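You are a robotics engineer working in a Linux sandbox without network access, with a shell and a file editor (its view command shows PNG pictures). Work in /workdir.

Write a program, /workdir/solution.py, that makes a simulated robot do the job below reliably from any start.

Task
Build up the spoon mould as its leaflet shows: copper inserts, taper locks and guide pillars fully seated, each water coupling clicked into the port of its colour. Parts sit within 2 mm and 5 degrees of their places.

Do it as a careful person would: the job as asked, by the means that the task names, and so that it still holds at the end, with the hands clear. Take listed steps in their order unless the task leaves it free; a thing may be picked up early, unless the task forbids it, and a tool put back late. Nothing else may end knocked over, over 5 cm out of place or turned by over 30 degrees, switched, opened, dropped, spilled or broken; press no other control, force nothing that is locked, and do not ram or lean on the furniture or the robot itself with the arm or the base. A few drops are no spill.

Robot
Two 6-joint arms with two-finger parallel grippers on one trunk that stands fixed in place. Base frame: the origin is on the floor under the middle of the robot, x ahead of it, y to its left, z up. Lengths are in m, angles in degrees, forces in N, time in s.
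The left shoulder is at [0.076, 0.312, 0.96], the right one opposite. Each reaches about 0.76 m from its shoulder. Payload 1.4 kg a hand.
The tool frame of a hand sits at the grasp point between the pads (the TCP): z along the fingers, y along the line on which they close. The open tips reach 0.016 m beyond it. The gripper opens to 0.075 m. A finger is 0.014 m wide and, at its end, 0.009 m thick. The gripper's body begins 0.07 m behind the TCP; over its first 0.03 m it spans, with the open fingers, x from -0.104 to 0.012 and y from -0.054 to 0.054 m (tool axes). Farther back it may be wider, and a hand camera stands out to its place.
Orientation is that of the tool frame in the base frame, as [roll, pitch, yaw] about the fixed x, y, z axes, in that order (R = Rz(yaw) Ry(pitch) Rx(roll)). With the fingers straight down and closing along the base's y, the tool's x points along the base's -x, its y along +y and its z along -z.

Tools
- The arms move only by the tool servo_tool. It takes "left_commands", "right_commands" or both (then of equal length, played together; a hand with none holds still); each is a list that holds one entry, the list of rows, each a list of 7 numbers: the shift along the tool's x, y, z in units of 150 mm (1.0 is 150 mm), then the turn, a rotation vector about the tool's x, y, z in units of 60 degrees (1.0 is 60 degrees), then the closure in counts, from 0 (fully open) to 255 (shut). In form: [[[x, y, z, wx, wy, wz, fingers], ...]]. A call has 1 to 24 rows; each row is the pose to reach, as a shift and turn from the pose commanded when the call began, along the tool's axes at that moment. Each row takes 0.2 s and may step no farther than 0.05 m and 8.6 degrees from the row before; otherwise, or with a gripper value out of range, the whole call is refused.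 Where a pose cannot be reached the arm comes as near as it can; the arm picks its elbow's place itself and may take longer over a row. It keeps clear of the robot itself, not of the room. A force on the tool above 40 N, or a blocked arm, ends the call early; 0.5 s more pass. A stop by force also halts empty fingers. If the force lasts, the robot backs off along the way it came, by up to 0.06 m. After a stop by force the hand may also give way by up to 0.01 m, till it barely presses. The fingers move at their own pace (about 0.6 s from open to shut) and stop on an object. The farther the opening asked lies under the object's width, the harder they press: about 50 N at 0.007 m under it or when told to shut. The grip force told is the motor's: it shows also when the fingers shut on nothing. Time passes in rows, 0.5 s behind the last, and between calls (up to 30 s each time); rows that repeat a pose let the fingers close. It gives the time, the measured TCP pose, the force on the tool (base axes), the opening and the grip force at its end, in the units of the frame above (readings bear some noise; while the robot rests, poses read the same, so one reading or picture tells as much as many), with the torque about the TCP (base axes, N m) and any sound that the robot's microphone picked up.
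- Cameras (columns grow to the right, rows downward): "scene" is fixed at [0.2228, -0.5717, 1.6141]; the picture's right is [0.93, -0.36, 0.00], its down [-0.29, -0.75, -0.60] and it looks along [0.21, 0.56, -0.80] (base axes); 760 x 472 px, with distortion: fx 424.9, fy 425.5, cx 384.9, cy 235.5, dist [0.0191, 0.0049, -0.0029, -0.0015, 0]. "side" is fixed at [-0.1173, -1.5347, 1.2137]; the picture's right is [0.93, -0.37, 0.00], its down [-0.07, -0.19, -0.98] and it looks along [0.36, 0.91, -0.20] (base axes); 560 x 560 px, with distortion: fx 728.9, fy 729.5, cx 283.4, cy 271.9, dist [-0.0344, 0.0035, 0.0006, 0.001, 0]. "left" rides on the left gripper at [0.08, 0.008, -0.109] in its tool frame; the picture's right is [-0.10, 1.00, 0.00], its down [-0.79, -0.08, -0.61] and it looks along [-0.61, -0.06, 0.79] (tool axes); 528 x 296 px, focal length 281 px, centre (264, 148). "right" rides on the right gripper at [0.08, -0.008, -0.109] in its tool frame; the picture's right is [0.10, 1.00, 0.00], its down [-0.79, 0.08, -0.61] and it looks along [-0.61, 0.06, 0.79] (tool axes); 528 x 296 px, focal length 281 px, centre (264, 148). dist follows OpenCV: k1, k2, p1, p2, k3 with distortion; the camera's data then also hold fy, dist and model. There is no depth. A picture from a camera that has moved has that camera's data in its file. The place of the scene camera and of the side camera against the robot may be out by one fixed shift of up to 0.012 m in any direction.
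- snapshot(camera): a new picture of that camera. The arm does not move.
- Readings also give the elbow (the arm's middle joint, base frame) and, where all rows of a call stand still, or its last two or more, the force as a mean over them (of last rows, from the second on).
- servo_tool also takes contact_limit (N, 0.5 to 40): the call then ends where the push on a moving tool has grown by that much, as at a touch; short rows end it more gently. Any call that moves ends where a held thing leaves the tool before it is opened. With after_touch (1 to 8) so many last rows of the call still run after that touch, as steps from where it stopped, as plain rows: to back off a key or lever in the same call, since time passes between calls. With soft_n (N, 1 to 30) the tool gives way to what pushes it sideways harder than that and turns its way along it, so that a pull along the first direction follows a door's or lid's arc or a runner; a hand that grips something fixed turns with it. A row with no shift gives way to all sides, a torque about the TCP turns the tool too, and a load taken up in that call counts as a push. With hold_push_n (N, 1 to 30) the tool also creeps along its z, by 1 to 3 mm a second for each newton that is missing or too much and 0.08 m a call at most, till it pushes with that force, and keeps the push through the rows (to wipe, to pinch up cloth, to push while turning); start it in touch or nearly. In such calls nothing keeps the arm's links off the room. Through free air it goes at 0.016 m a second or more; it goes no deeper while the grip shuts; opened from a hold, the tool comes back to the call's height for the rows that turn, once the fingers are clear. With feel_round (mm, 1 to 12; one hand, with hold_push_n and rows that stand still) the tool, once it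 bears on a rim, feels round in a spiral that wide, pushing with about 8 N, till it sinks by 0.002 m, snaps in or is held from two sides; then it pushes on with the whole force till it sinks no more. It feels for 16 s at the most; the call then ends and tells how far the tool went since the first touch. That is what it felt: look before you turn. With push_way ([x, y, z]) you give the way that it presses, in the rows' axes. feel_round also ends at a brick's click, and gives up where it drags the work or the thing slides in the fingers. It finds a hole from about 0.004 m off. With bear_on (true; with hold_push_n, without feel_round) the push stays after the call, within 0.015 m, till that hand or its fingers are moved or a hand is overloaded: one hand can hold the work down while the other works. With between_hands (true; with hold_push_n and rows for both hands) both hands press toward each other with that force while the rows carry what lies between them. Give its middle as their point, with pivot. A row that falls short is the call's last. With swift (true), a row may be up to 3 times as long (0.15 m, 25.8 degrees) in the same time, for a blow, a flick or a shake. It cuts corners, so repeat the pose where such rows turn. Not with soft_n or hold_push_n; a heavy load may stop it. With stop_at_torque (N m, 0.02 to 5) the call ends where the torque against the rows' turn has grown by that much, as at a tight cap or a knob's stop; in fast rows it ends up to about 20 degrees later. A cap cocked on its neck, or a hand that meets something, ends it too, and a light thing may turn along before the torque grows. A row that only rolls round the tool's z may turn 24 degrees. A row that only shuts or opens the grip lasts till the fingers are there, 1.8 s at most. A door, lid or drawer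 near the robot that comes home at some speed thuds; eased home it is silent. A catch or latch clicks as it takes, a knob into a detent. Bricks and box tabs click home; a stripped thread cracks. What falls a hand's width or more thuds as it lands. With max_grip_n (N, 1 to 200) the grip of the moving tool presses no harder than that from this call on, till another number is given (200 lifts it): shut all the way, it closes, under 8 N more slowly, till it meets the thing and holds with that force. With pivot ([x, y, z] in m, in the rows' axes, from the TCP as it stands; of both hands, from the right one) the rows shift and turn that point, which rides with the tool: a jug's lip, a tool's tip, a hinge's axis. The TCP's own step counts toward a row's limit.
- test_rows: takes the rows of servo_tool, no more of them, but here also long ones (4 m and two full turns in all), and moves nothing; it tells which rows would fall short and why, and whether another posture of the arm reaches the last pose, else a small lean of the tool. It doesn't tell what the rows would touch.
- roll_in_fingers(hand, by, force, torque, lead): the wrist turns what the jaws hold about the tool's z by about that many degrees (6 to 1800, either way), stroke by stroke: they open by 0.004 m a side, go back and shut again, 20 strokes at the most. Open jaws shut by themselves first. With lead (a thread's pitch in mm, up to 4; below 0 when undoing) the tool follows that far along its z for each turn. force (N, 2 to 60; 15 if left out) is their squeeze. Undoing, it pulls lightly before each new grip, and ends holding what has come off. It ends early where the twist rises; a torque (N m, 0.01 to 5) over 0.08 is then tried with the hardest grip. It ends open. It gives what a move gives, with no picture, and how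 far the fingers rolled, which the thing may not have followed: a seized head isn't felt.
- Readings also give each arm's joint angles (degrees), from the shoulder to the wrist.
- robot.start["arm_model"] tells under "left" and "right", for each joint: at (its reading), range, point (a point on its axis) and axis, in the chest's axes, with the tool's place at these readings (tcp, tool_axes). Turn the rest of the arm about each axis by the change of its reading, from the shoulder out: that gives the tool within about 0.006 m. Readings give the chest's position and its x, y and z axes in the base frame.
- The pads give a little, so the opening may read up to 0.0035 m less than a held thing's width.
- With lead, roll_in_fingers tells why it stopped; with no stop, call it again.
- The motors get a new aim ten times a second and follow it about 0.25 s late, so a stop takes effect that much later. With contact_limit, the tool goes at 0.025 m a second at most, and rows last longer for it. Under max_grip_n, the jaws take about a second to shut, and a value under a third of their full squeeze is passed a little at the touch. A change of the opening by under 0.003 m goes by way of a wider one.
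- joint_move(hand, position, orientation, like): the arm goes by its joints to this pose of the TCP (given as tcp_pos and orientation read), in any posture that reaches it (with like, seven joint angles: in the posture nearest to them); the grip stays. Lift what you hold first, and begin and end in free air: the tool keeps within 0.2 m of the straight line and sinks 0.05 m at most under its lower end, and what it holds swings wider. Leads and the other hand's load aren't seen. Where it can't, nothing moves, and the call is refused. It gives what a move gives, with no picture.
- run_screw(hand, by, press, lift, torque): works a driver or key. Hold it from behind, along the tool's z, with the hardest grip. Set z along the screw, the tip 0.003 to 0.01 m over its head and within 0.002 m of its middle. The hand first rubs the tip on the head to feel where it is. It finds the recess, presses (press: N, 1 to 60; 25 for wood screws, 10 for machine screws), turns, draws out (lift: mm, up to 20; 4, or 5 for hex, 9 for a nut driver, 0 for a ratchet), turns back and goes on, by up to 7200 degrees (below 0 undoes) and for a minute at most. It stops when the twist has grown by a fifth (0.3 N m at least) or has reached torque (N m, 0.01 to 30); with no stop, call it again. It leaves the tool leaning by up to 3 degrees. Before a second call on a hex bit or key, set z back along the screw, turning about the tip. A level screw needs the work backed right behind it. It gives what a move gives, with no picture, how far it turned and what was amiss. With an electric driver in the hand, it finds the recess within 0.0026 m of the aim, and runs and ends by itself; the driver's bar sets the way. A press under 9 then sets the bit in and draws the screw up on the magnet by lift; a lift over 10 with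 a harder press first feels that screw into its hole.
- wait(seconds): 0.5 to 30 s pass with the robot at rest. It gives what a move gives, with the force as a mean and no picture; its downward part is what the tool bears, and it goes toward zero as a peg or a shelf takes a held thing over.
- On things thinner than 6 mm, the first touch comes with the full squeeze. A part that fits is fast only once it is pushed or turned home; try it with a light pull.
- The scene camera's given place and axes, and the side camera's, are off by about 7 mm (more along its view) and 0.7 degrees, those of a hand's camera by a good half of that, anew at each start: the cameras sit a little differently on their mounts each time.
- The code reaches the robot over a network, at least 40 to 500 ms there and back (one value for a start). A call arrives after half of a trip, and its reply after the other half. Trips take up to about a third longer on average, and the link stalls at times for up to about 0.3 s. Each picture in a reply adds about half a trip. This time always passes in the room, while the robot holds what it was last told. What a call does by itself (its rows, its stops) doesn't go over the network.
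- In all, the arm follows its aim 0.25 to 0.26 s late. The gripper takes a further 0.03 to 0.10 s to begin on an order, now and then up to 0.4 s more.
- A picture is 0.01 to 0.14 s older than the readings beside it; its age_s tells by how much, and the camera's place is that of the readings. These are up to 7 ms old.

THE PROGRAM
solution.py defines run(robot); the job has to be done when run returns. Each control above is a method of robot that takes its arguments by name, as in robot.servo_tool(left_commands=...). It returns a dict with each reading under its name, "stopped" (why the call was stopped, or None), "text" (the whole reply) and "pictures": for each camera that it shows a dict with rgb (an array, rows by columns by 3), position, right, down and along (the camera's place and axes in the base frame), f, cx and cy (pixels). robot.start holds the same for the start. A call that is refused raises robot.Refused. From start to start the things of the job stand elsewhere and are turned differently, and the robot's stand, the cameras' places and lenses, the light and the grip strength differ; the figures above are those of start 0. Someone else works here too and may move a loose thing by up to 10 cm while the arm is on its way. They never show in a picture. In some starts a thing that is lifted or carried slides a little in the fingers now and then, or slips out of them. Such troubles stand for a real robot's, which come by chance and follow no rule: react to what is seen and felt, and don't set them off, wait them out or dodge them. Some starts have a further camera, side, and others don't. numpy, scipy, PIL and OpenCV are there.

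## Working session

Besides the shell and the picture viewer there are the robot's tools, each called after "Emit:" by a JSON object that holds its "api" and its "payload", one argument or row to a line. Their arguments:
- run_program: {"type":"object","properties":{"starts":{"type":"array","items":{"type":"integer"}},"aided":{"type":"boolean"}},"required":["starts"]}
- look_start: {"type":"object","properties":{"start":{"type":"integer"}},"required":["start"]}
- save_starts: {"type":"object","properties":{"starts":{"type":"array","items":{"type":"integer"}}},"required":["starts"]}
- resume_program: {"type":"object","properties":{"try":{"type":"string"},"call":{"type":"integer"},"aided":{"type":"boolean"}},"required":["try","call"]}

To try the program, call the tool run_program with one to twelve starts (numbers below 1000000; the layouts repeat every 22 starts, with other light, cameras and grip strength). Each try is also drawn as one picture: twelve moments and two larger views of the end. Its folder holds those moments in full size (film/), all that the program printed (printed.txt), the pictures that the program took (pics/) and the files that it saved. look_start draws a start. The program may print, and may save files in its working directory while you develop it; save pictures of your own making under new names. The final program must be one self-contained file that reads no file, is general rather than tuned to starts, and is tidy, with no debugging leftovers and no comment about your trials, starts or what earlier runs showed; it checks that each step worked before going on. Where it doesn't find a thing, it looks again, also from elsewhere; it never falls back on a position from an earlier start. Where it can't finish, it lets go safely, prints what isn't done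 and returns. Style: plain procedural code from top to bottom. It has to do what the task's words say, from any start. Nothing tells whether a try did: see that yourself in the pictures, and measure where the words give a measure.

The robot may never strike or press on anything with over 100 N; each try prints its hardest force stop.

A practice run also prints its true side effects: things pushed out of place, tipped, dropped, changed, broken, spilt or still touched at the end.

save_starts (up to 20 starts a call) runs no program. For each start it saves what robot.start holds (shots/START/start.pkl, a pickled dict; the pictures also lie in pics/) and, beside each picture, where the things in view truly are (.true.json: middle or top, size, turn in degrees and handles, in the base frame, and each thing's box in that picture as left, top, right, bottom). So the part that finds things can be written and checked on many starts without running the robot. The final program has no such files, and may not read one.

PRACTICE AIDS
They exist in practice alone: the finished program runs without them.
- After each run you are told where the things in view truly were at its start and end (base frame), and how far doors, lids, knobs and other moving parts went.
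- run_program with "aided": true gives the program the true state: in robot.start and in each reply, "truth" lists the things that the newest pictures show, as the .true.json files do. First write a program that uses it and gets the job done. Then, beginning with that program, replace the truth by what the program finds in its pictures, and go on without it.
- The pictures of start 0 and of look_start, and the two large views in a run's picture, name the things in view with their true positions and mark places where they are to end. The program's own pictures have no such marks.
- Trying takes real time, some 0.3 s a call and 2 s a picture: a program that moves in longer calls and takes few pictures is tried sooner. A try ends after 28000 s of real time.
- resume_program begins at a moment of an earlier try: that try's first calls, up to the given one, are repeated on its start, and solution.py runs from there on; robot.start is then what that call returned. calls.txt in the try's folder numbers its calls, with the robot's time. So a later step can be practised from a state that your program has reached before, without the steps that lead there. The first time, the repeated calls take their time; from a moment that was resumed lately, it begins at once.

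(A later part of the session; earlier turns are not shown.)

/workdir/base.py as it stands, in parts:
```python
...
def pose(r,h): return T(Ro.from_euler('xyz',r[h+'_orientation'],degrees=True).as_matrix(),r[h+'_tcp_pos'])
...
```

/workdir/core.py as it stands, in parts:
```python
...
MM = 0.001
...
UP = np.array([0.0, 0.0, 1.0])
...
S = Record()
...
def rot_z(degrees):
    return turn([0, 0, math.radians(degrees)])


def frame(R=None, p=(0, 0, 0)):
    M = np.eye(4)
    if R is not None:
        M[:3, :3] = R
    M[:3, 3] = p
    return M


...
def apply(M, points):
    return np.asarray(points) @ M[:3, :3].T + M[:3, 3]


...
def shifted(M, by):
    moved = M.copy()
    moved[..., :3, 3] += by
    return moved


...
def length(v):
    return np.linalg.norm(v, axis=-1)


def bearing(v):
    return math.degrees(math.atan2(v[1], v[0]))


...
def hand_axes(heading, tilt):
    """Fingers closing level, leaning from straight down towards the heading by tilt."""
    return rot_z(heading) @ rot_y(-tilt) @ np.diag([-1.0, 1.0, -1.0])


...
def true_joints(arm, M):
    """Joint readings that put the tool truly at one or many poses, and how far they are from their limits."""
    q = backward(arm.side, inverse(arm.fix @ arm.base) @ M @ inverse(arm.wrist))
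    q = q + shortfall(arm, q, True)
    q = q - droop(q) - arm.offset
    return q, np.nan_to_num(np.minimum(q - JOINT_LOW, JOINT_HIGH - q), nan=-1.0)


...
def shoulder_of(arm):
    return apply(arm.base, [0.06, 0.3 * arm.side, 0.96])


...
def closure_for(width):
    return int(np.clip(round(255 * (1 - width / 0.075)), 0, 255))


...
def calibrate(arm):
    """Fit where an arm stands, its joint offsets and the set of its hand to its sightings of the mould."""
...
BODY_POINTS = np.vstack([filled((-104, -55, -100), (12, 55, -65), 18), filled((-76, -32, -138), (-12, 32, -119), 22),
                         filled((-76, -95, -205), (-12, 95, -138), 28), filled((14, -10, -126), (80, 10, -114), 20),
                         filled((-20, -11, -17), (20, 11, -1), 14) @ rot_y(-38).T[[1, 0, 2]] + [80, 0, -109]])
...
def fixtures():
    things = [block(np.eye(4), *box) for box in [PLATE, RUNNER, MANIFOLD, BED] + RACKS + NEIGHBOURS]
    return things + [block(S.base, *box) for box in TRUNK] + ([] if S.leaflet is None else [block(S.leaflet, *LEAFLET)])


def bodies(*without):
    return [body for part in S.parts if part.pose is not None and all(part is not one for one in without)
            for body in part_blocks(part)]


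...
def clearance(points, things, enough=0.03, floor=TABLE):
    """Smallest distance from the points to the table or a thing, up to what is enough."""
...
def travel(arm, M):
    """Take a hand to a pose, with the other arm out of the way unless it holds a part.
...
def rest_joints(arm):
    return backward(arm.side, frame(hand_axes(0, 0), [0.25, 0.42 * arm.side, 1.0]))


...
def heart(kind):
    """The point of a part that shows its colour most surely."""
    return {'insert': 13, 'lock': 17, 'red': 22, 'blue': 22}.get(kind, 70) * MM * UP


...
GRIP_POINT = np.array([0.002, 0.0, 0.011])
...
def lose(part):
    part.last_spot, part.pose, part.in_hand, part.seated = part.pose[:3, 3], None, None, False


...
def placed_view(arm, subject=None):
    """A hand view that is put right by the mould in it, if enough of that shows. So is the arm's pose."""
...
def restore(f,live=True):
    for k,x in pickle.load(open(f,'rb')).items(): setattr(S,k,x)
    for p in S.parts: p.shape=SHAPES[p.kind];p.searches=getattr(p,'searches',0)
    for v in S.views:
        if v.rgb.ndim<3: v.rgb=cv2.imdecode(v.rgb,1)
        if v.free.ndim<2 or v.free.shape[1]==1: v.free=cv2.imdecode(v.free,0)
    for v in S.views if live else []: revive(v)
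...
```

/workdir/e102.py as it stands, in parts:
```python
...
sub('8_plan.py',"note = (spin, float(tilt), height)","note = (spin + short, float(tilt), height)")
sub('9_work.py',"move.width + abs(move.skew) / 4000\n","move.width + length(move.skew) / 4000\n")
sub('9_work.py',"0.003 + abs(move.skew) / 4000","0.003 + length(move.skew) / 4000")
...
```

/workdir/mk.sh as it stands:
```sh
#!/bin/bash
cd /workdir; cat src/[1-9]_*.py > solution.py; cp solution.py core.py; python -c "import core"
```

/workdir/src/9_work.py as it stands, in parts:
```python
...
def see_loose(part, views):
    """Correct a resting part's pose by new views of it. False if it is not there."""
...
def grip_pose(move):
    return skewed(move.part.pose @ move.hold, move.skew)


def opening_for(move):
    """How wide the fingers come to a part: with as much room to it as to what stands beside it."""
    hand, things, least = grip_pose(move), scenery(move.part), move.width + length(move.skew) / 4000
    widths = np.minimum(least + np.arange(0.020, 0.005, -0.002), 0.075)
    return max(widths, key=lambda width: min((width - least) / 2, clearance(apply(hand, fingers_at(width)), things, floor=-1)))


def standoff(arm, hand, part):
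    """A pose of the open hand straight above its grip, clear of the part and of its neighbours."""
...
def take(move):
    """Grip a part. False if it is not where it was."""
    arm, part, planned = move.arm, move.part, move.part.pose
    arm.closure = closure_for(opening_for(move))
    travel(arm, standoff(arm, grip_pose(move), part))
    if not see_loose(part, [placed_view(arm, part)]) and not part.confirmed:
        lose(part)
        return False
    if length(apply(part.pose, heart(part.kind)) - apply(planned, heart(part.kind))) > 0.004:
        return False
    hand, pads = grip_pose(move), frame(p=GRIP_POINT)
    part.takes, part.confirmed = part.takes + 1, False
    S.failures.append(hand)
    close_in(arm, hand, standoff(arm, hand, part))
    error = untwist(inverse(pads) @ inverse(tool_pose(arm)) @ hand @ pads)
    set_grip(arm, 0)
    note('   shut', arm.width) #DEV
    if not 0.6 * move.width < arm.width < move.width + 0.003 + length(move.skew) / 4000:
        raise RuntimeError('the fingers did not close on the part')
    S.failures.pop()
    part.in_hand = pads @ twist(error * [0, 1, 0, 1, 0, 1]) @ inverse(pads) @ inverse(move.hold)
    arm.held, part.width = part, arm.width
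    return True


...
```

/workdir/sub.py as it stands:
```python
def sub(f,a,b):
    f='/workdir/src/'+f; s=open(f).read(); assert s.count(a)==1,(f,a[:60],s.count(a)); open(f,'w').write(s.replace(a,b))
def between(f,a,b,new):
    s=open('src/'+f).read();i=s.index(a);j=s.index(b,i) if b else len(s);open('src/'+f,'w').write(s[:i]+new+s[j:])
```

```bash
cd /workdir && cat > t64.py <<'E'
from ld import *
core.restore('runs/030_start169/S1.pkl',False);S.failures=[]
part=max((p for p in S.parts if p.kind=='lock'),key=lambda p:p.pose[0,3])
for a in S.arms: a.fix=np.eye(4);a.q=rest_joints(a);calibrate(a)
blue=[p for p in S.parts if p.kind=='blue'][0];print(S.leaflet[:3,3]*1000,bearing(S.leaflet[:3,1]),part.pose[:3,3]*1000)
for arm in S.arms:
  head=bearing(part.pose[:3,3]-shoulder_of(arm));print(arm.name,length((part.pose[:3,3]-shoulder_of(arm))[:2]),head)
  for nob in ([],fixtures()+bodies(part,blue)):
    for h in (25,35):
      row=[]
      for c in (-90,-60,-45,-30,0,30,45,60,90):
        best=(-99,)
        for t in np.arange(50,82,2):
            for dh in range(-24,25,4):
                H=frame(hand_axes(head+dh,t)@rot_z(c),part.pose[:3,3]+UP*h*MM)@frame(p=-GRIP_POINT)
                out=rot_z(head)[:,0];far=np.arange(-.04,.03,.001);ok=true_joints(arm,np.array([shifted(H,out*x) for x in far]))[1].min(1)>0
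                if not ok.any(): continue
                m=far[ok].max()/MM
                if m<=best[0]: continue
                b=clearance(apply(H,BODY_POINTS*MM),nob)/MM
                if b>3: best=(m,t,dh)
        row.append(f'{c}:'+','.join(f'{x:.0f}' for x in best))
      print(len(nob),h,' '.join(row))
E
python t64.py
```

```text
[156.   0. -40.] 91.0 [149.61 271.42 -39.7 ]
left 0.7600063888853261 15.598425481939156
0 25 -90:-12,64,16 -60:-14,68,12 -45:-24,64,12 -30:-38,60,4 0:-99 30:-38,60,-12 45:-25,64,-12 60:-14,68,-16 90:-12,64,-16
0 35 -90:-6,68,12 -60:-6,74,12 -45:-16,68,8 -30:-28,64,4 0:-31,64,0 30:-28,64,-12 45:-16,68,-12 60:-6,74,-16 90:-6,68,-16
35 25 -90:-30,54,12 -60:-32,66,-8 -45:-40,58,20 -30:-99 0:-99 30:-38,60,-12 45:-33,60,-12 60:-30,60,-20 90:-30,54,-12
35 35 -90:-17,60,12 -60:-23,62,12 -45:-30,62,20 -30:-99 0:-99 30:-28,64,-12 45:-20,66,-12 60:-20,66,-24 90:-17,60,-12
right 0.7353470835253835 62.9525622291635
0 25 -90:4,64,12 -60:2,68,12 -45:-9,64,8 -30:-22,60,4 0:-26,60,0 30:-22,60,-12 45:-9,64,-16 60:2,68,-16 90:4,64,-16
0 35 -90:10,68,12 -60:10,74,12 -45:0,68,12 -30:-12,64,4 0:-16,64,-4 30:-12,64,-12 45:0,68,-12 60:10,74,-16 90:10,68,-16
35 25 -90:-27,50,4 -60:-22,58,0 -45:-12,64,0 -30:-22,60,4 0:-99 30:-31,58,-20 45:-29,56,-20 60:-24,56,-24 90:-23,50,-20
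35 35 -90:-16,54,4 -60:-12,62,0 -45:-4,68,0 -30:-12,64,4 0:-31,58,0 30:-20,62,-20 45:-8,64,-16 60:-12,60,-20 90:-13,54,-20
```

```bash
cd /workdir && python - <<'E'
from sub import *
sub('9_work.py','''    arm, part, planned = move.arm, move.part, move.part.pose
    arm.closure = closure_for(opening_for(move))
    travel(arm, standoff(arm, grip_pose(move), part))
    if not see_loose(part, [placed_view(arm, part)]) and not part.confirmed:
        lose(part)
        return False
    if length(apply(part.pose, heart(part.kind)) - apply(planned, heart(part.kind))) > 0.004:
        return False
''','''    arm, part, planned = move.arm, move.part, move.part.pose
    arm.closure = closure_for(opening_for(move))
    travel(arm, standoff(arm, grip_pose(move), part))
    view = placed_view(arm, part)
    if not see_loose(part, [view]) and not part.confirmed:
        lose(part)
        return False
    change = apply(part.pose, heart(part.kind)) - apply(planned, heart(part.kind))
    if not view.placed and length(change) < 0.007:
        arm.fix, part.pose = shifted(arm.fix, -change), shifted(part.pose, -change)
    elif length(change) > 0.004:
        return False
''')
E
./mk.sh; for d in runs/0[23]*; do f=$d/log.txt; [ -f $f ] || f=$d/printed.txt; n=$(grep -c "^MOVE" $f); [ $n -gt 3 ] && { echo "== $d moves $n"; grep -h "^MOVE\|left the tool\|has left" $f | grep -B1 "^Trying" | grep -v "^--" | sed 's/real=.*//' | cut -c1-110; }; done 2>/dev/null | head -70
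```

```text
== runs/025_start115 moves 14
== runs/025_start117 moves 22
   SAID 509.8 stopped in row 10 (left hand): the held thing left the tool; the commanded pose is now the measu
Trying again: the left arm was stopped: stopped in row 10 (left hand): the held thing left the tool; the comma
   SAID 637.3 stopped in row 9 (left hand): the held thing left the tool; the commanded pose is now the measur
Trying again: the left arm was stopped: stopped in row 9 (left hand): the held thing left the tool; the comman
== runs/025_start120 moves 16
== runs/025_start121 moves 13
== runs/025_start123 moves 15
== runs/025_start124 moves 17
== runs/026_start136 moves 11
== runs/026_start139 moves 12
== runs/026_start143 moves 22
   SAID 815.9 stopped in row 11 (left hand): the held thing left the tool; the commanded pose is now the measu
Trying again: the left arm was stopped: stopped in row 11 (left hand): the held thing left the tool; the comma
   SAID 1237.1 stopped in row 9 (right hand): the held thing left the tool; the commanded pose is now the meas
Trying again: the right arm was stopped: stopped in row 9 (right hand): the held thing left the tool; the comm
== runs/026_start145 moves 15
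== runs/026_start147 moves 11
== runs/026_start148 moves 15
   SAID 508.3 stopped in row 9 (left hand): the held thing left the tool; the commanded pose is now the measur
Trying again: the left arm was stopped: stopped in row 9 (left hand): the held thing left the tool; the comman
== runs/026_start150 moves 58
== runs/030_start154 moves 13
== runs/030_start155 moves 12
== runs/030_start158 moves 16
   SAID 299.2 stopped in row 3 (left hand): the held thing left the tool; the commanded pose is now the measur
Trying again: the left arm was stopped: stopped in row 3 (left hand): the held thing left the tool; the comman
== runs/030_start169 moves 14
== runs/030_start170 moves 14
== runs/030_start172 moves 16
   SAID 401.2 stopped in row 9 (left hand): the held thing left the tool; the commanded pose is now the measur
Trying again: the left arm was stopped: stopped in row 9 (left hand): the held thing left the tool; the comman
   SAID 608.4 heard: thud | stopped in row 22 (left hand): the held thing left the tool; the commanded pose is
Trying again: the left arm was stopped: stopped in row 22 (left hand): the held thing left the tool; the comma
```

```bash
cd /workdir && for d in 025:117 026:143 026:148 030:158 030:172; do echo "== $d"; f=runs/${d/:/_start}/log.txt; grep  "^MOVE\|left the tool\|stock" $f | grep -v "^Trying" | awk '/^MOVE/{if(p){print;p=0};m=$0} /SAID/{print m;print;p=1} /stock/{if(p)print}' | sed 's/real=.*//; s/  */ /g; s/(left hand).*//;s/(right hand).*//' | cut -c1-120 | head -24; done
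```

```text
== 025:117
MOVE red [106.2 193.9] -> [ 24. 147.8] left 2.4 (0, (0, 30.0, 29), 2.0, 0.4) [t=488 
 SAID 509.8 stopped in row 10 
 stock red fallen=True merit 0.74 views 2 colour 0.80 at [106. 243.2 -31.6] lean 96 looked=False [0.74, 0.65]
 stock red fallen=True merit 0.65 views 4 colour 0.89 at [106. 243. -30.4] lean 94 looked=True [0.65, 0.64]
MOVE red [102.9 265.8] -> [-123.5 194.9] left 18.1 (1, 'ends', 5.6, 11.5) [t=530 
MOVE red [-116. 190.6] -> [ 24. 147.8] left 4.7 (0, (0, 60.0, 29), 2.6, 1.1) [t=618 
 SAID 637.3 stopped in row 9 
 stock red fallen=False merit 0.45 views 2 colour 0.80 at [-143.1 91.6 -17. ] lean 0 looked=False [0.45]
 stock red fallen=True merit 0.67 views 2 colour 0.80 at [-135.5 90.2 -30.2] lean 95 looked=False [0.67, 0.64]
 stock red fallen=True merit 0.79 views 4 colour 0.78 at [-136. 90.8 -29. ] lean 89 looked=True [0.79, 0.73]
MOVE red [-135.7 113.8] -> [ 24. 147.8] left 11.1 (0, (0, 67.5, 41.5), 7.7, 1.4) [t=657 
== 026:143
MOVE blue [ 20.8 173.2] -> [-206.3 193.7] left 25.8 (1, (0, 120.0, 23.5), 12, 11.2, 11.5) [t=766 
 SAID 815.9 stopped in row 11 
 stock blue fallen=False merit 0.44 views 2 colour 0.60 at [ 36.7 200. -17.1] lean 0 looked=False [0.44]
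 stock blue fallen=True merit 0.76 views 2 colour 0.80 at [ 42. 188.9 -32.8] lean 91 looked=False [0.76, 0.76]
 stock blue fallen=True merit 0.74 views 4 colour 0.89 at [ 38.5 189.6 -29.2] lean 92 looked=True [0.74, 0.7]
MOVE blue [ 58.3 201.2] -> [-151.5 229.9] left 31.3 (1, 'ends', -24, 15.8, 11.5) [t=865 
MOVE pillar [ 169.9 -238.7] -> [-66. 102.] right 0.6 (0, (0, 45.0, 45), 0, 0.0, 0.6) [t=1214 
 SAID 1237.1 stopped in row 9 
 stock pillar fallen=False merit 0.82 views 2 colour 0.67 at [ 168.3 -244.9 -2. ] lean 0 looked=False [0.82, 0.44]
MOVE pillar [ 168.3 -244.9] -> [-66. 102.] right 1.6 (0, (0, 40.0, 45), 0, 0.1, 0.5) [t=1246 
== 026:148
MOVE insert [-141.9 141.6] -> [ 31. -47.] left 0.5 (0, (0, 40.0, 24.3), 0, 0.0, 0.5) [t=493 
 SAID 508.3 stopped in row 9 
 stock insert fallen=False merit 0.83 views 2 colour 0.62 at [-133.4 143.2 -27.8] lean 0 looked=False [0.83, 0.6]
MOVE insert [-133.4 143.2] -> [ 31. -47.] left 1.5 (0, (0, 40.0, 24.3), 0, 0.0, 0.5) [t=519 
== 030:158
MOVE insert [35.2 45.3] -> [31. 47.] left 1.9 (0, 'held', [0, 0], 0.0, 0.9) [t=280 
 SAID 299.2 stopped in row 3 
MOVE insert [-74.3 248.4] -> [ 31. -47.] left 1.8 (0, (90, 40.0, 24.3), [0, 0], 0.0, 1.8) [t=308 
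== 030:172
MOVE lock [-77.7 293.3] -> [72. 0.] left 1.3 (0, (0, 40.0, 18.5), [0, 0], 0.0, 1.3) [t=378 
 SAID 401.2 stopped in row 9 
 stock lock fallen=True merit 0.42 views 1 colour 0.67 at [ 64.6 131.5 -11.6] lean 89 looked=False [0.42, 0.32]
 stock lock fallen=True merit 0.48 views 3 colour 0.57 at [-92.5 307.1 -25.7] lean 97 looked=False [0.48, 0.44]
 stock lock fallen=True merit 0.50 views 5 colour 0.30 at [-92. 307.7 -26.3] lean 89 looked=True [0.5, 0.39]
 stock lock fallen=True merit 0.66 views 6 colour 0.41 at [-92.1 307.8 -26.3] lean 89 looked=True [0.66, 0.58]
MOVE lock [-77. 299.4] -> [-190. -35.] left 8.9 (1, (0, -35.0, 18.5), [0, 0], 2.3, 5.6) [t=458 
MOVE lock [222. 251.4] -> [-72. 0.] left 18.6 (0, (4, 60.0, 31), [0, 0], 17.6, 1.0) [t=571 
 SAID 608.4 heard: thud | stopped in row 22 
 stock lock fallen=False merit 0.41 views 2 colour 0.67 at [-12.6 -38. 28.4] lean 0 looked=False [0.41]
 stock lock fallen=True merit 0.53 views 2 colour 0.67 at [ -2.3 -52.8 17.6] lean 105 looked=False [0.53, 0.53]
 stock lock fallen=False merit 0.44 views 4 colour 0.67 at [ -1.6 -53.3 17.7] lean 0 looked=True [0.44]
 stock lock fallen=True merit 0.45 views 4 colour 0.67 at [ -3.3 -50.7 18.4] lean 87 looked=True [0.45, 0.4]
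 stock lock fallen=False merit 0.42 views 6 colour 0.77 at [ -1.5 -53.2 17.9] lean 0 looked=True [0.42]
 stock lock fallen=True merit 0.54 views 6 colour 0.72 at [ -2.7 -52.3 19. ] lean 95 looked=True [0.54, 0.5]
 stock lock fallen=True merit 0.43 views 5 colour 0.87 at [59.1 2.9 15.6] lean 83 looked=False [0.43, 0.4]
 stock lock fallen=True merit 0.60 views 8 colour 0.63 at [ -0.6 -58.8 15.1] lean 119 looked=True [0.6, 0.57]
 stock lock fallen=True merit 0.54 views 8 colour 0.77 at [ -0.8 -53. 17.9] lean 65 looked=True [0.54, 0.48]
 stock lock fallen=True merit 0.51 views 8 colour 0.63 at [ -2.3 -52.4 18.6] lean 96 looked=True [0.51, 0.48]
 stock lock fallen=True merit 0.44 views 8 colour 0.62 at [ -0.7 -54.2 17.3] lean 77 looked=True [0.44, 0.44]
 stock lock fallen=True merit 0.44 views 8 colour 0.62 at [ -0.7 -54.2 17.3] lean 77 looked=True [0.44, 0.44]
 stock lock fallen=True merit 0.44 views 8 colour 0.62 at [ -0.7 -54.2 17.3] lean 77 looked=True [0.44, 0.44]
MOVE red [-98. 131.2] -> [ 24. 147.8] left 2.5 (0, (0, 30.0, 29), [0, 0], 2.1, 0.4) [t=850 
```

Emit:
{"api": "run_program", "payload": {
  "starts": [178,179,182,184,185,194]
}}

```text
start 178: the program ran to its end; ended at 879 s after 423 calls; force stops 0; side effects: none; picture: runs/033_start178/film.png
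truly, at the start (base frame, m): cavity insert middle [0.369, 0.223, 0.752], turned -66.0 degrees; cavity insert middle [0.628, 0.189, 0.752], turned 168.0 degrees; cavity insert middle [0.351, -0.049, 0.752], turned 179.0 degrees; cavity insert middle [0.417, -0.161, 0.752], turned 138.0 degrees; guide pillar middle [0.391, -0.274, 0.778], turned -171.0 degrees; guide pillar middle [0.507, -0.178, 0.778], turned -108.0 degrees; guide pillar middle [0.63, -0.007, 0.778], turned 101.0 degrees; thick guide pillar middle [0.495, -0.321, 0.778], turned -66.0 degrees; taper lock middle [0.389, 0.136, 0.757], turned 94.0 degrees; taper lock middle [0.337, 0.05, 0.757], turned -130.0 degrees; blue water coupling middle [0.479, 0.282, 0.763], turned -163.0 degrees; red water coupling middle [0.441, 0.228, 0.763], turned -5.0 degrees
truly, at the end (base frame, m): cavity insert middle [0.556, -0.047, 0.779], turned -90.0 degrees; cavity insert middle [0.556, 0.047, 0.779], turned 90.0 degrees; cavity insert middle [0.494, 0.047, 0.779], turned 90.0 degrees; cavity insert middle [0.494, -0.047, 0.779], turned -90.0 degrees; guide pillar middle [0.591, -0.102, 0.792], turned 129.0 degrees; guide pillar middle [0.591, 0.102, 0.792], turned -136.0 degrees; guide pillar middle [0.459, 0.102, 0.792], turned 82.0 degrees; thick guide pillar middle [0.459, -0.102, 0.792], turned 98.0 degrees; taper lock middle [0.453, 0.0, 0.786], turned -176.0 degrees; taper lock middle [0.597, 0.0, 0.786], turned -69.0 degrees; blue water coupling middle [0.501, 0.148, 0.783], turned 62.0 degrees; red water coupling middle [0.549, 0.148, 0.783], turned -140.0 degrees; blue hose plug middle [0.346, -0.438, 0.747], turned 180.0 degrees; yellow hose plug middle [0.386, -0.438, 0.747], turned 180.0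 degrees; blue hose plug middle [0.426, -0.438, 0.747], turned 180.0 degrees; yellow hose plug middle [0.466, -0.438, 0.747], turned 180.0 degrees
Trying again: the fingers did not get to the part
The mould is built up.
END [t=879 real=1272 cpu=145 m=483 v=75]

start 179: the program ran to its end; ended at 957 s after 485 calls; force stops 0; side effects: none; picture: runs/033_start179/film.png
truly, at the start (base frame, m): cavity insert middle [0.413, 0.17, 0.752], turned 13.0 degrees; cavity insert middle [0.408, 0.016, 0.752], turned 137.0 degrees; cavity insert middle [0.401, -0.076, 0.752], turned 49.0 degrees; cavity insert middle [0.474, -0.302, 0.752], turned 136.0 degrees; guide pillar middle [0.431, -0.146, 0.778], turned 35.0 degrees; guide pillar middle [0.584, -0.317, 0.778], turned 70.0 degrees; guide pillar middle [0.69, 0.036, 0.778], turned -55.0 degrees; thick guide pillar middle [0.673, -0.173, 0.778], turned -85.0 degrees; taper lock middle [0.382, 0.25, 0.757], turned -43.0 degrees; taper lock middle [0.544, 0.277, 0.757], turned -113.0 degrees; blue water coupling middle [0.748, 0.255, 0.763], turned 130.0 degrees; red water coupling middle [0.543, 0.224, 0.763], turned -155.0 degrees
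truly, at the end (base frame, m): cavity insert middle [0.606, 0.047, 0.779], turned 90.0 degrees; cavity insert middle [0.544, 0.047, 0.779], turned 90.0 degrees; cavity insert middle [0.544, -0.047, 0.779], turned -90.0 degrees; cavity insert middle [0.606, -0.047, 0.779], turned -90.0 degrees; guide pillar middle [0.641, 0.102, 0.792], turned 52.0 degrees; guide pillar middle [0.641, -0.102, 0.792], turned 113.0 degrees; guide pillar middle [0.509, 0.102, 0.792], turned -115.0 degrees; thick guide pillar middle [0.509, -0.102, 0.792], turned -159.0 degrees; taper lock middle [0.647, 0.0, 0.786], turned -77.0 degrees; taper lock middle [0.503, 0.0, 0.786], turned -114.0 degrees; blue water coupling middle [0.551, 0.148, 0.783], turned 55.0 degrees; red water coupling middle [0.599, 0.148, 0.783], turned -155.0 degrees; blue hose plug middle [0.396, -0.438, 0.747], turned 180.0 degrees; yellow hose plug middle [0.436, -0.438, 0.747], turned 180.0 degrees; blue hose plug middle [0.476, -0.438, 0.747], turned 180.0 degrees; yellow hose plug middle [0.516, -0.438, 0.747], turned 180.0 degrees
Trying again: the right arm was stopped: stopped in row 9 (right hand): the held thing left the tool; the commanded pose is now the measured one
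Trying again: the right arm was stopped: stopped in row 9 (right hand): the held thing left the tool; the commanded pose is now the measured one
The mould is built up.
END [t=957 real=1384 cpu=183 m=487 v=87]

start 182: the program ran to its end; ended at 955 s after 454 calls; force stops 0; side effects: none; picture: runs/033_start182/film.png
truly, at the start (base frame, m): cavity insert middle [0.44, 0.235, 0.752], turned -28.0 degrees; cavity insert middle [0.349, 0.103, 0.752], turned 149.0 degrees; cavity insert middle [0.422, -0.086, 0.752], turned 34.0 degrees; cavity insert middle [0.424, -0.261, 0.752], turned 152.0 degrees; guide pillar middle [0.69, -0.29, 0.778], turned 180.0 degrees; guide pillar middle [0.697, -0.245, 0.778], turned 47.0 degrees; guide pillar middle [0.469, -0.177, 0.778], turned -126.0 degrees; thick guide pillar middle [0.617, -0.287, 0.778], turned 73.0 degrees; taper lock middle [0.696, 0.203, 0.757], turned 7.0 degrees; taper lock middle [0.512, 0.269, 0.757], turned 162.0 degrees; blue water coupling middle [0.559, 0.226, 0.763], turned 165.0 degrees; red water coupling middle [0.699, 0.268, 0.763], turned 47.0 degrees; blue hose plug middle [0.396, -0.438, 0.747], turned 180.0 degrees; yellow hose plug middle [0.436, -0.438, 0.747], turned 180.0 degrees; blue hose plug middle [0.476, -0.438, 0.747], turned 180.0 degrees; yellow hose plug middle [0.516, -0.438, 0.747], turned 180.0 degrees
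truly, at the end (base frame, m): cavity insert middle [0.606, -0.047, 0.779], turned -90.0 degrees; cavity insert middle [0.544, 0.047, 0.779], turned 90.0 degrees; cavity insert middle [0.606, 0.047, 0.779], turned 90.0 degrees; cavity insert middle [0.544, -0.047, 0.779], turned -90.0 degrees; guide pillar middle [0.641, -0.102, 0.792], turned 180.0 degrees; guide pillar middle [0.509, 0.102, 0.792], turned 123.0 degrees; guide pillar middle [0.641, 0.102, 0.792], turned -81.0 degrees; thick guide pillar middle [0.509, -0.102, 0.792], turned 57.0 degrees; taper lock middle [0.83, 0.247, 0.754], turned -18.0 degrees; taper lock middle [0.647, 0.0, 0.786], turned 118.0 degrees; blue water coupling middle [0.551, 0.148, 0.783], turned 105.0 degrees; red water coupling middle [0.599, 0.148, 0.783], turned -19.0 degrees; blue hose plug middle [0.396, -0.438, 0.747], turned 180.0 degrees; yellow hose plug middle [0.436, -0.438, 0.747], turned 180.0 degrees; blue hose plug middle [0.476, -0.438, 0.747], turned 180.0 degrees; yellow hose plug middle [0.516, -0.438, 0.747], turned 180.0 degrees
Trying again: the fingers did not get to the part
Trying again: the fingers did not close on the part
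Not done: lock
END [t=955 real=1319 cpu=208 m=483 v=83]

start 184: the program ran to its end; ended at 1008 s after 469 calls; force stops 0; side effects: none; picture: runs/033_start184/film.png
truly, at the start (base frame, m): cavity insert middle [0.418, 0.248, 0.752], turned 154.0 degrees; cavity insert middle [0.404, 0.039, 0.752], turned 170.0 degrees; cavity insert middle [0.534, -0.249, 0.752], turned 76.0 degrees; cavity insert middle [0.402, -0.035, 0.752], turned -142.0 degrees; guide pillar middle [0.429, -0.242, 0.778], turned 178.0 degrees; guide pillar middle [0.686, -0.037, 0.778], turned 109.0 degrees; guide pillar middle [0.592, -0.232, 0.778], turned 178.0 degrees; thick guide pillar middle [0.729, -0.226, 0.778], turned 141.0 degrees; taper lock middle [0.411, 0.097, 0.757], turned -84.0 degrees; taper lock middle [0.528, 0.239, 0.757], turned 102.0 degrees; blue water coupling middle [0.471, 0.314, 0.763], turned -137.0 degrees; red water coupling middle [0.412, 0.187, 0.763], turned 81.0 degrees; blue hose plug middle [0.396, -0.388, 0.747], turned 180.0 degrees; yellow hose plug middle [0.436, -0.388, 0.747], turned 180.0 degrees; blue hose plug middle [0.476, -0.388, 0.747], turned 180.0 degrees; yellow hose plug middle [0.516, -0.388, 0.747], turned 180.0 degrees
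truly, at the end (base frame, m): cavity insert middle [0.606, 0.097, 0.779], turned 90.0 degrees; cavity insert middle [0.544, 0.097, 0.779], turned 90.0 degrees; cavity insert middle [0.544, 0.003, 0.779], turned -90.0 degrees; cavity insert middle [0.606, 0.003, 0.779], turned -90.0 degrees; guide pillar middle [0.641, 0.152, 0.792], turned 177.0 degrees; guide pillar middle [0.509, 0.152, 0.792], turned 111.0 degrees; guide pillar middle [0.641, -0.052, 0.792], turned -152.0 degrees; thick guide pillar middle [0.509, -0.052, 0.792], turned 97.0 degrees; taper lock middle [0.503, 0.05, 0.786], turned -94.0 degrees; taper lock middle [0.647, 0.05, 0.786], turned 176.0 degrees; blue water coupling middle [0.551, 0.198, 0.783], turned -58.0 degrees; red water coupling middle [0.599, 0.198, 0.784], turned 70.0 degrees; blue hose plug middle [0.396, -0.388, 0.747], turned 180.0 degrees; yellow hose plug middle [0.436, -0.388, 0.747], turned 180.0 degrees; blue hose plug middle [0.476, -0.388, 0.747], turned 180.0 degrees; yellow hose plug middle [0.516, -0.388, 0.747], turned 180.0 degrees
Trying again: the left arm was stopped: stopped in row 11 (left hand): the held thing left the tool; the commanded pose is now the measured one
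The mould is built up.
END [t=1008 real=1402 cpu=169 m=482 v=85]

start 185: the program ran to its end; ended at 884 s after 410 calls; force stops 0; side effects: none; picture: runs/033_start185/film.png
truly, at the start (base frame, m): cavity insert middle [0.42, -0.181, 0.752], turned 2.0 degrees; cavity insert middle [0.369, 0.054, 0.752], turned 145.0 degrees; cavity insert middle [0.368, -0.047, 0.752], turned -98.0 degrees; cavity insert middle [0.33, -0.138, 0.752], turned -47.0 degrees; guide pillar middle [0.433, -0.262, 0.778], turned -129.0 degrees; guide pillar middle [0.503, -0.299, 0.778], turned -164.0 degrees; guide pillar middle [0.648, -0.135, 0.778], turned 128.0 degrees; thick guide pillar middle [0.675, -0.255, 0.778], turned 179.0 degrees; taper lock middle [0.407, 0.237, 0.757], turned 65.0 degrees; taper lock middle [0.391, 0.175, 0.757], turned 142.0 degrees; blue water coupling middle [0.462, 0.288, 0.763], turned 97.0 degrees; red water coupling middle [0.348, 0.284, 0.763], turned -64.0 degrees; blue hose plug middle [0.346, -0.438, 0.747], turned 180.0 degrees; yellow hose plug middle [0.386, -0.438, 0.747], turned 180.0 degrees; blue hose plug middle [0.426, -0.438, 0.747], turned 180.0 degrees; yellow hose plug middle [0.466, -0.438, 0.747], turned 180.0 degrees
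truly, at the end (base frame, m): cavity insert middle [0.494, -0.047, 0.779], turned -90.0 degrees; cavity insert middle [0.556, 0.047, 0.779], turned 90.0 degrees; cavity insert middle [0.556, -0.047, 0.779], turned -90.0 degrees; cavity insert middle [0.494, 0.047, 0.779], turned 90.0 degrees; guide pillar middle [0.591, 0.102, 0.792], turned -144.0 degrees; guide pillar middle [0.591, -0.102, 0.792], turned 121.0 degrees; guide pillar middle [0.459, 0.102, 0.792], turned 169.0 degrees; thick guide pillar middle [0.459, -0.102, 0.792], turned 179.0 degrees; taper lock middle [0.453, 0.0, 0.786], turned 124.0 degrees; taper lock middle [0.597, 0.0, 0.786], turned 142.0 degrees; blue water coupling middle [0.501, 0.148, 0.783], turned -39.0 degrees; red water coupling middle [0.549, 0.148, 0.783], turned 106.0 degrees; blue hose plug middle [0.346, -0.438, 0.747], turned 180.0 degrees; yellow hose plug middle [0.386, -0.438, 0.747], turned 180.0 degrees; blue hose plug middle [0.426, -0.438, 0.747], turned 180.0 degrees; yellow hose plug middle [0.466, -0.438, 0.747], turned 180.0 degrees
The mould is built up.
END [t=884 real=1222 cpu=166 m=483 v=77]

start 194: the program ran to its end; ended at 908 s after 452 calls; force stops 0; side effects: none; picture: runs/033_start194/film.png
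truly, at the start (base frame, m): cavity insert middle [0.484, 0.281, 0.752], turned -8.0 degrees; cavity insert middle [0.42, -0.006, 0.752], turned -53.0 degrees; cavity insert middle [0.409, -0.155, 0.752], turned -154.0 degrees; cavity insert middle [0.42, -0.085, 0.752], turned 6.0 degrees; guide pillar middle [0.526, -0.296, 0.778], turned -5.0 degrees; guide pillar middle [0.622, -0.138, 0.778], turned 171.0 degrees; guide pillar middle [0.691, 0.007, 0.778], turned -87.0 degrees; thick guide pillar middle [0.489, -0.216, 0.778], turned -76.0 degrees; taper lock middle [0.79, 0.302, 0.757], turned -151.0 degrees; taper lock middle [0.497, 0.344, 0.757], turned 39.0 degrees; blue water coupling middle [0.408, 0.285, 0.763], turned -110.0 degrees; red water coupling middle [0.476, 0.181, 0.763], turned 33.0 degrees; blue hose plug middle [0.396, -0.388, 0.747], turned 180.0 degrees; yellow hose plug middle [0.436, -0.388, 0.747], turned 180.0 degrees; blue hose plug middle [0.476, -0.388, 0.747], turned 180.0 degrees; yellow hose plug middle [0.516, -0.388, 0.747], turned 180.0 degrees
truly, at the end (base frame, m): cavity insert middle [0.544, 0.097, 0.779], turned 90.0 degrees; cavity insert middle [0.544, 0.003, 0.779], turned -90.0 degrees; cavity insert middle [0.606, 0.003, 0.779], turned -90.0 degrees; cavity insert middle [0.606, 0.097, 0.779], turned 90.0 degrees; guide pillar middle [0.641, -0.052, 0.792], turned -20.0 degrees; guide pillar middle [0.641, 0.152, 0.792], turned 142.0 degrees; guide pillar middle [0.509, 0.152, 0.792], turned -118.0 degrees; thick guide pillar middle [0.509, -0.052, 0.792], turned 29.0 degrees; taper lock middle [0.503, 0.05, 0.786], turned -166.0 degrees; taper lock middle [0.647, 0.05, 0.786], turned 24.0 degrees; blue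 water coupling middle [0.551, 0.198, 0.783], turned -79.0 degrees; red water coupling middle [0.599, 0.198, 0.783], turned 18.0 degrees; blue hose plug middle [0.396, -0.388, 0.747], turned 180.0 degrees; yellow hose plug middle [0.436, -0.388, 0.747], turned 180.0 degrees; blue hose plug middle [0.476, -0.388, 0.747], turned 180.0 degrees; yellow hose plug middle [0.516, -0.388, 0.747], turned 180.0 degrees
Trying again: the fingers did not close on the part
Trying again: the fingers did not close on the part
Trying again: the fingers did not close on the part
Trying again: the fingers did not get to the part
The mould is built up.
END [t=908 real=1357 cpu=210 m=486 v=81]
```

```bash
cd /workdir; ls; wc -l src/*; cat lg.sh; W=220 ./lg.sh 033:182 | tail -150
```

```text
__pycache__
bak
base.py
chk.py
core.py
cr.py
dev.py
e100.py
e101.py
e102.py
ld.py
lg.sh
lst.py
mk.sh
mo.py
moulds.pkl
old
partfits.pkl
pics
runs
shots
solution.py
src
start0
sub.py
t10.py
t11.py
t12.py
t13.py
t14.py
t15.py
t20.py
t21.py
t22.py
t23.py
t24.py
t25.py
t26.py
t27.py
t28.py
t29.py
t30.py
t31.py
t32.py
t33.py
t4.py
t40.py
t41.py
t42.py
t43.py
t44.py
t45.py
t46.py
t47.py
t48.py
t5.py
t50.py
t51.py
t52.py
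t53.py
t54.py
t55.py
t56.py
t57.py
t58.py
t59.py
t6.py
t60.py
t61.py
t62.py
t63.py
t64.py
t65.py
t66.py
t67.py
t68.py
t69.py
t7.py
t8.py
t9.py
v
   213 src/1_core.py
   174 src/2_move.py
   201 src/3_see.py
   150 src/4_mould.py
    80 src/5_parts.py
   192 src/6_room.py
   196 src/7_find.py
   241 src/8_plan.py
   203 src/9_look.py
   468 src/9_work.py
    63 src/9_zdev.py
  2181 total
#!/bin/bash
# lg.sh RUN:START [grep -v pattern]
grep -v "${2:-push\|at grip\|shut\|hover\|settle\|SAID\|inside\|loose\|held\|in place\|lined\|sunk\|down}" runs/${1/:/_start}/log.txt | sed 's/real=[0-9]* //; s/ m=[0-9]*//; s/  */ /g' | cut -c1-${W:-140}
leaflet (array([-1. , 0.2, 0. ]), 258) mould [0.6 0. 0.8] [9, 8] [t=117 cpu=39 v=17]
 stock insert fallen=False merit 0.92 views 5 colour 0.91 at [-225.3 103.2 -28.4] lean 0 looked=False [0.92, 0.66]
 stock insert fallen=False merit 0.90 views 6 colour 0.88 at [-152.9 -86. -28.1] lean 0 looked=False [0.9, 0.7]
 stock insert fallen=False merit 0.87 views 5 colour 0.91 at [-134.7 234.8 -28.1] lean 0 looked=False [0.87, 0.69]
 stock insert fallen=False merit 0.85 views 3 colour 0.86 at [-150.9 -260.4 -28.2] lean 0 looked=False [0.85, 0.64]
 stock lock fallen=False merit 0.93 views 5 colour 0.84 at [-62.7 267.9 -22.1] lean 0 looked=False [0.93]
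 stock lock fallen=False merit 0.92 views 8 colour 0.79 at [120.9 202.6 -22.5] lean 0 looked=False [0.92]
 stock red fallen=False merit 0.87 views 8 colour 0.95 at [124.2 267.4 -17.3] lean 0 looked=False [0.87]
 stock blue fallen=False merit 0.85 views 8 colour 0.88 at [-16.3 225.6 -17.2] lean 0 looked=False [0.85]
 stock thick fallen=False merit 0.87 views 6 colour 0.87 at [ 41.4 -285.7 -1.8] lean 0 looked=False [0.87, 0.58]
 stock pillar fallen=False merit 0.83 views 8 colour 0.84 at [-105.8 -176.4 -2. ] lean 0 looked=False [0.83, 0.47]
 stock pillar fallen=False merit 0.76 views 8 colour 0.94 at [ 121.9 -243.8 -2.1] lean 0 looked=False [0.76, 0.47]
 stock pillar fallen=False merit 0.75 views 6 colour 0.93 at [ 114. -289.3 -1.9] lean 0 looked=False [0.75, 0.45]
MOVE insert [-152.9 -86.1] -> [31. 47.] left 1.8 (0, (-90, 40.0, 24.3), [0, 0], 0.0, 1.8) [t=117 cpu=65 v=17]
MOVE insert [-134.7 234.8] -> [ 31. -47.] right 2.3 (0, (90, 45.0, 24.3), [0, 0], 0.4, 1.9) [t=194 cpu=69 v=21]
MOVE insert [-225.3 103.2] -> [-31. 47.] left 1.2 (0, (-90, 25.0, 24.3), [0, 0], 0.0, 1.2) [t=273 cpu=75 v=27]
MOVE insert [-150.9 -260.4] -> [-31. -47.] right 0.4 (0, (180, 35.0, 24.3), [0, 0], 0.0, 0.4) [t=344 cpu=87 v=33]
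MOVE lock [-62.6 267.9] -> [72. -0.] left 2.6 (0, (0, 50.0, 18.5), [0, 0], 0.0, 2.6) [t=394 cpu=94 v=37]
MOVE lock [120.9 202.6] -> [-72. -0.] left 2.2 (0, (0, 45.0, 18.5), [0, 0], 0.7, 1.5) [t=438 cpu=97 v=41]
 gap? blue [-16.3 225.6] [4 4] 0.89 44
 gap? blue [-16.3 225.6] [4 4] 0.73 44
 stock lock fallen=False merit 0.80 views 2 colour 0.80 at [133.1 230. -21.8] lean 0 looked=False [0.8]
MOVE lock [133.1 230. ] -> [-72. -0.] left 5.9 (0, (0, 52.5, 23), [0, 0], 5.1, 0.8) [t=462 cpu=101 v=44]
Trying again: the fingers did not get to the part
MOVE lock [133.2 230.4] -> [-72. -0.] left 9.7 (0, (0, 45.0, 31), [0, 0], 8.1, 0.6) [t=488 cpu=104 v=45]
Trying again: the fingers did not close on the part
MOVE lock [133.2 230.4] -> [-72. -0.] left 11.7 (0, (0, 45.0, 18.5), [0, 0], 8.2, 1.5) [t=506 cpu=107 v=46]
 gap? blue [-16.3 225.6] [4 4] 0.91 44
 gap? blue [-16.3 225.6] [4 4] 0.8 45
 stock lock fallen=True merit 0.62 views 1 colour 0.44 at [254.1 247.4 -24.8] lean 97 looked=False [0.62, 0.62]
 stock lock fallen=True merit 0.67 views 3 colour 0.74 at [254.7 247.7 -26.5] lean 91 looked=True [0.67, 0.6]
MOVE red [124.2 267.4] -> [ 24. 147.8] left 2.8 (0, (0, 45.0, 29), [0, 0], 2.0, 0.8) [t=554 cpu=138 v=51]
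MOVE blue [-16.3 225.6] -> [-24. 147.8] left 2.2 (0, (0, 20.0, 29), [0, 0], 2.1, 0.1) [t=623 cpu=142 v=54]
MOVE pillar [-105.8 -176.3] -> [ 66. 102.] left 0.5 (0, (0, 40.0, 45), [0, 0], 0.0, 0.5) [t=671 cpu=146 v=58]
MOVE pillar [ 114.1 -289.3] -> [ 66. -102.] right 0.6 (0, (0, 40.0, 45), [0, 0], 0.1, 0.5) [t=725 cpu=151 v=62]
MOVE pillar [ 121.9 -243.8] -> [-66. 102.] right 0.6 (0, (0, 40.0, 45), [0, 0], 0.1, 0.5) [t=776 cpu=158 v=66]
MOVE thick [ 41.4 -285.7] -> [ -66. -102.] right 0.1 (0, (0, 25.0, 45), [0, 0], 0.0, 0.1) [t=830 cpu=164 v=70]
Not done: lock
END [t=955 cpu=208 v=83]
```

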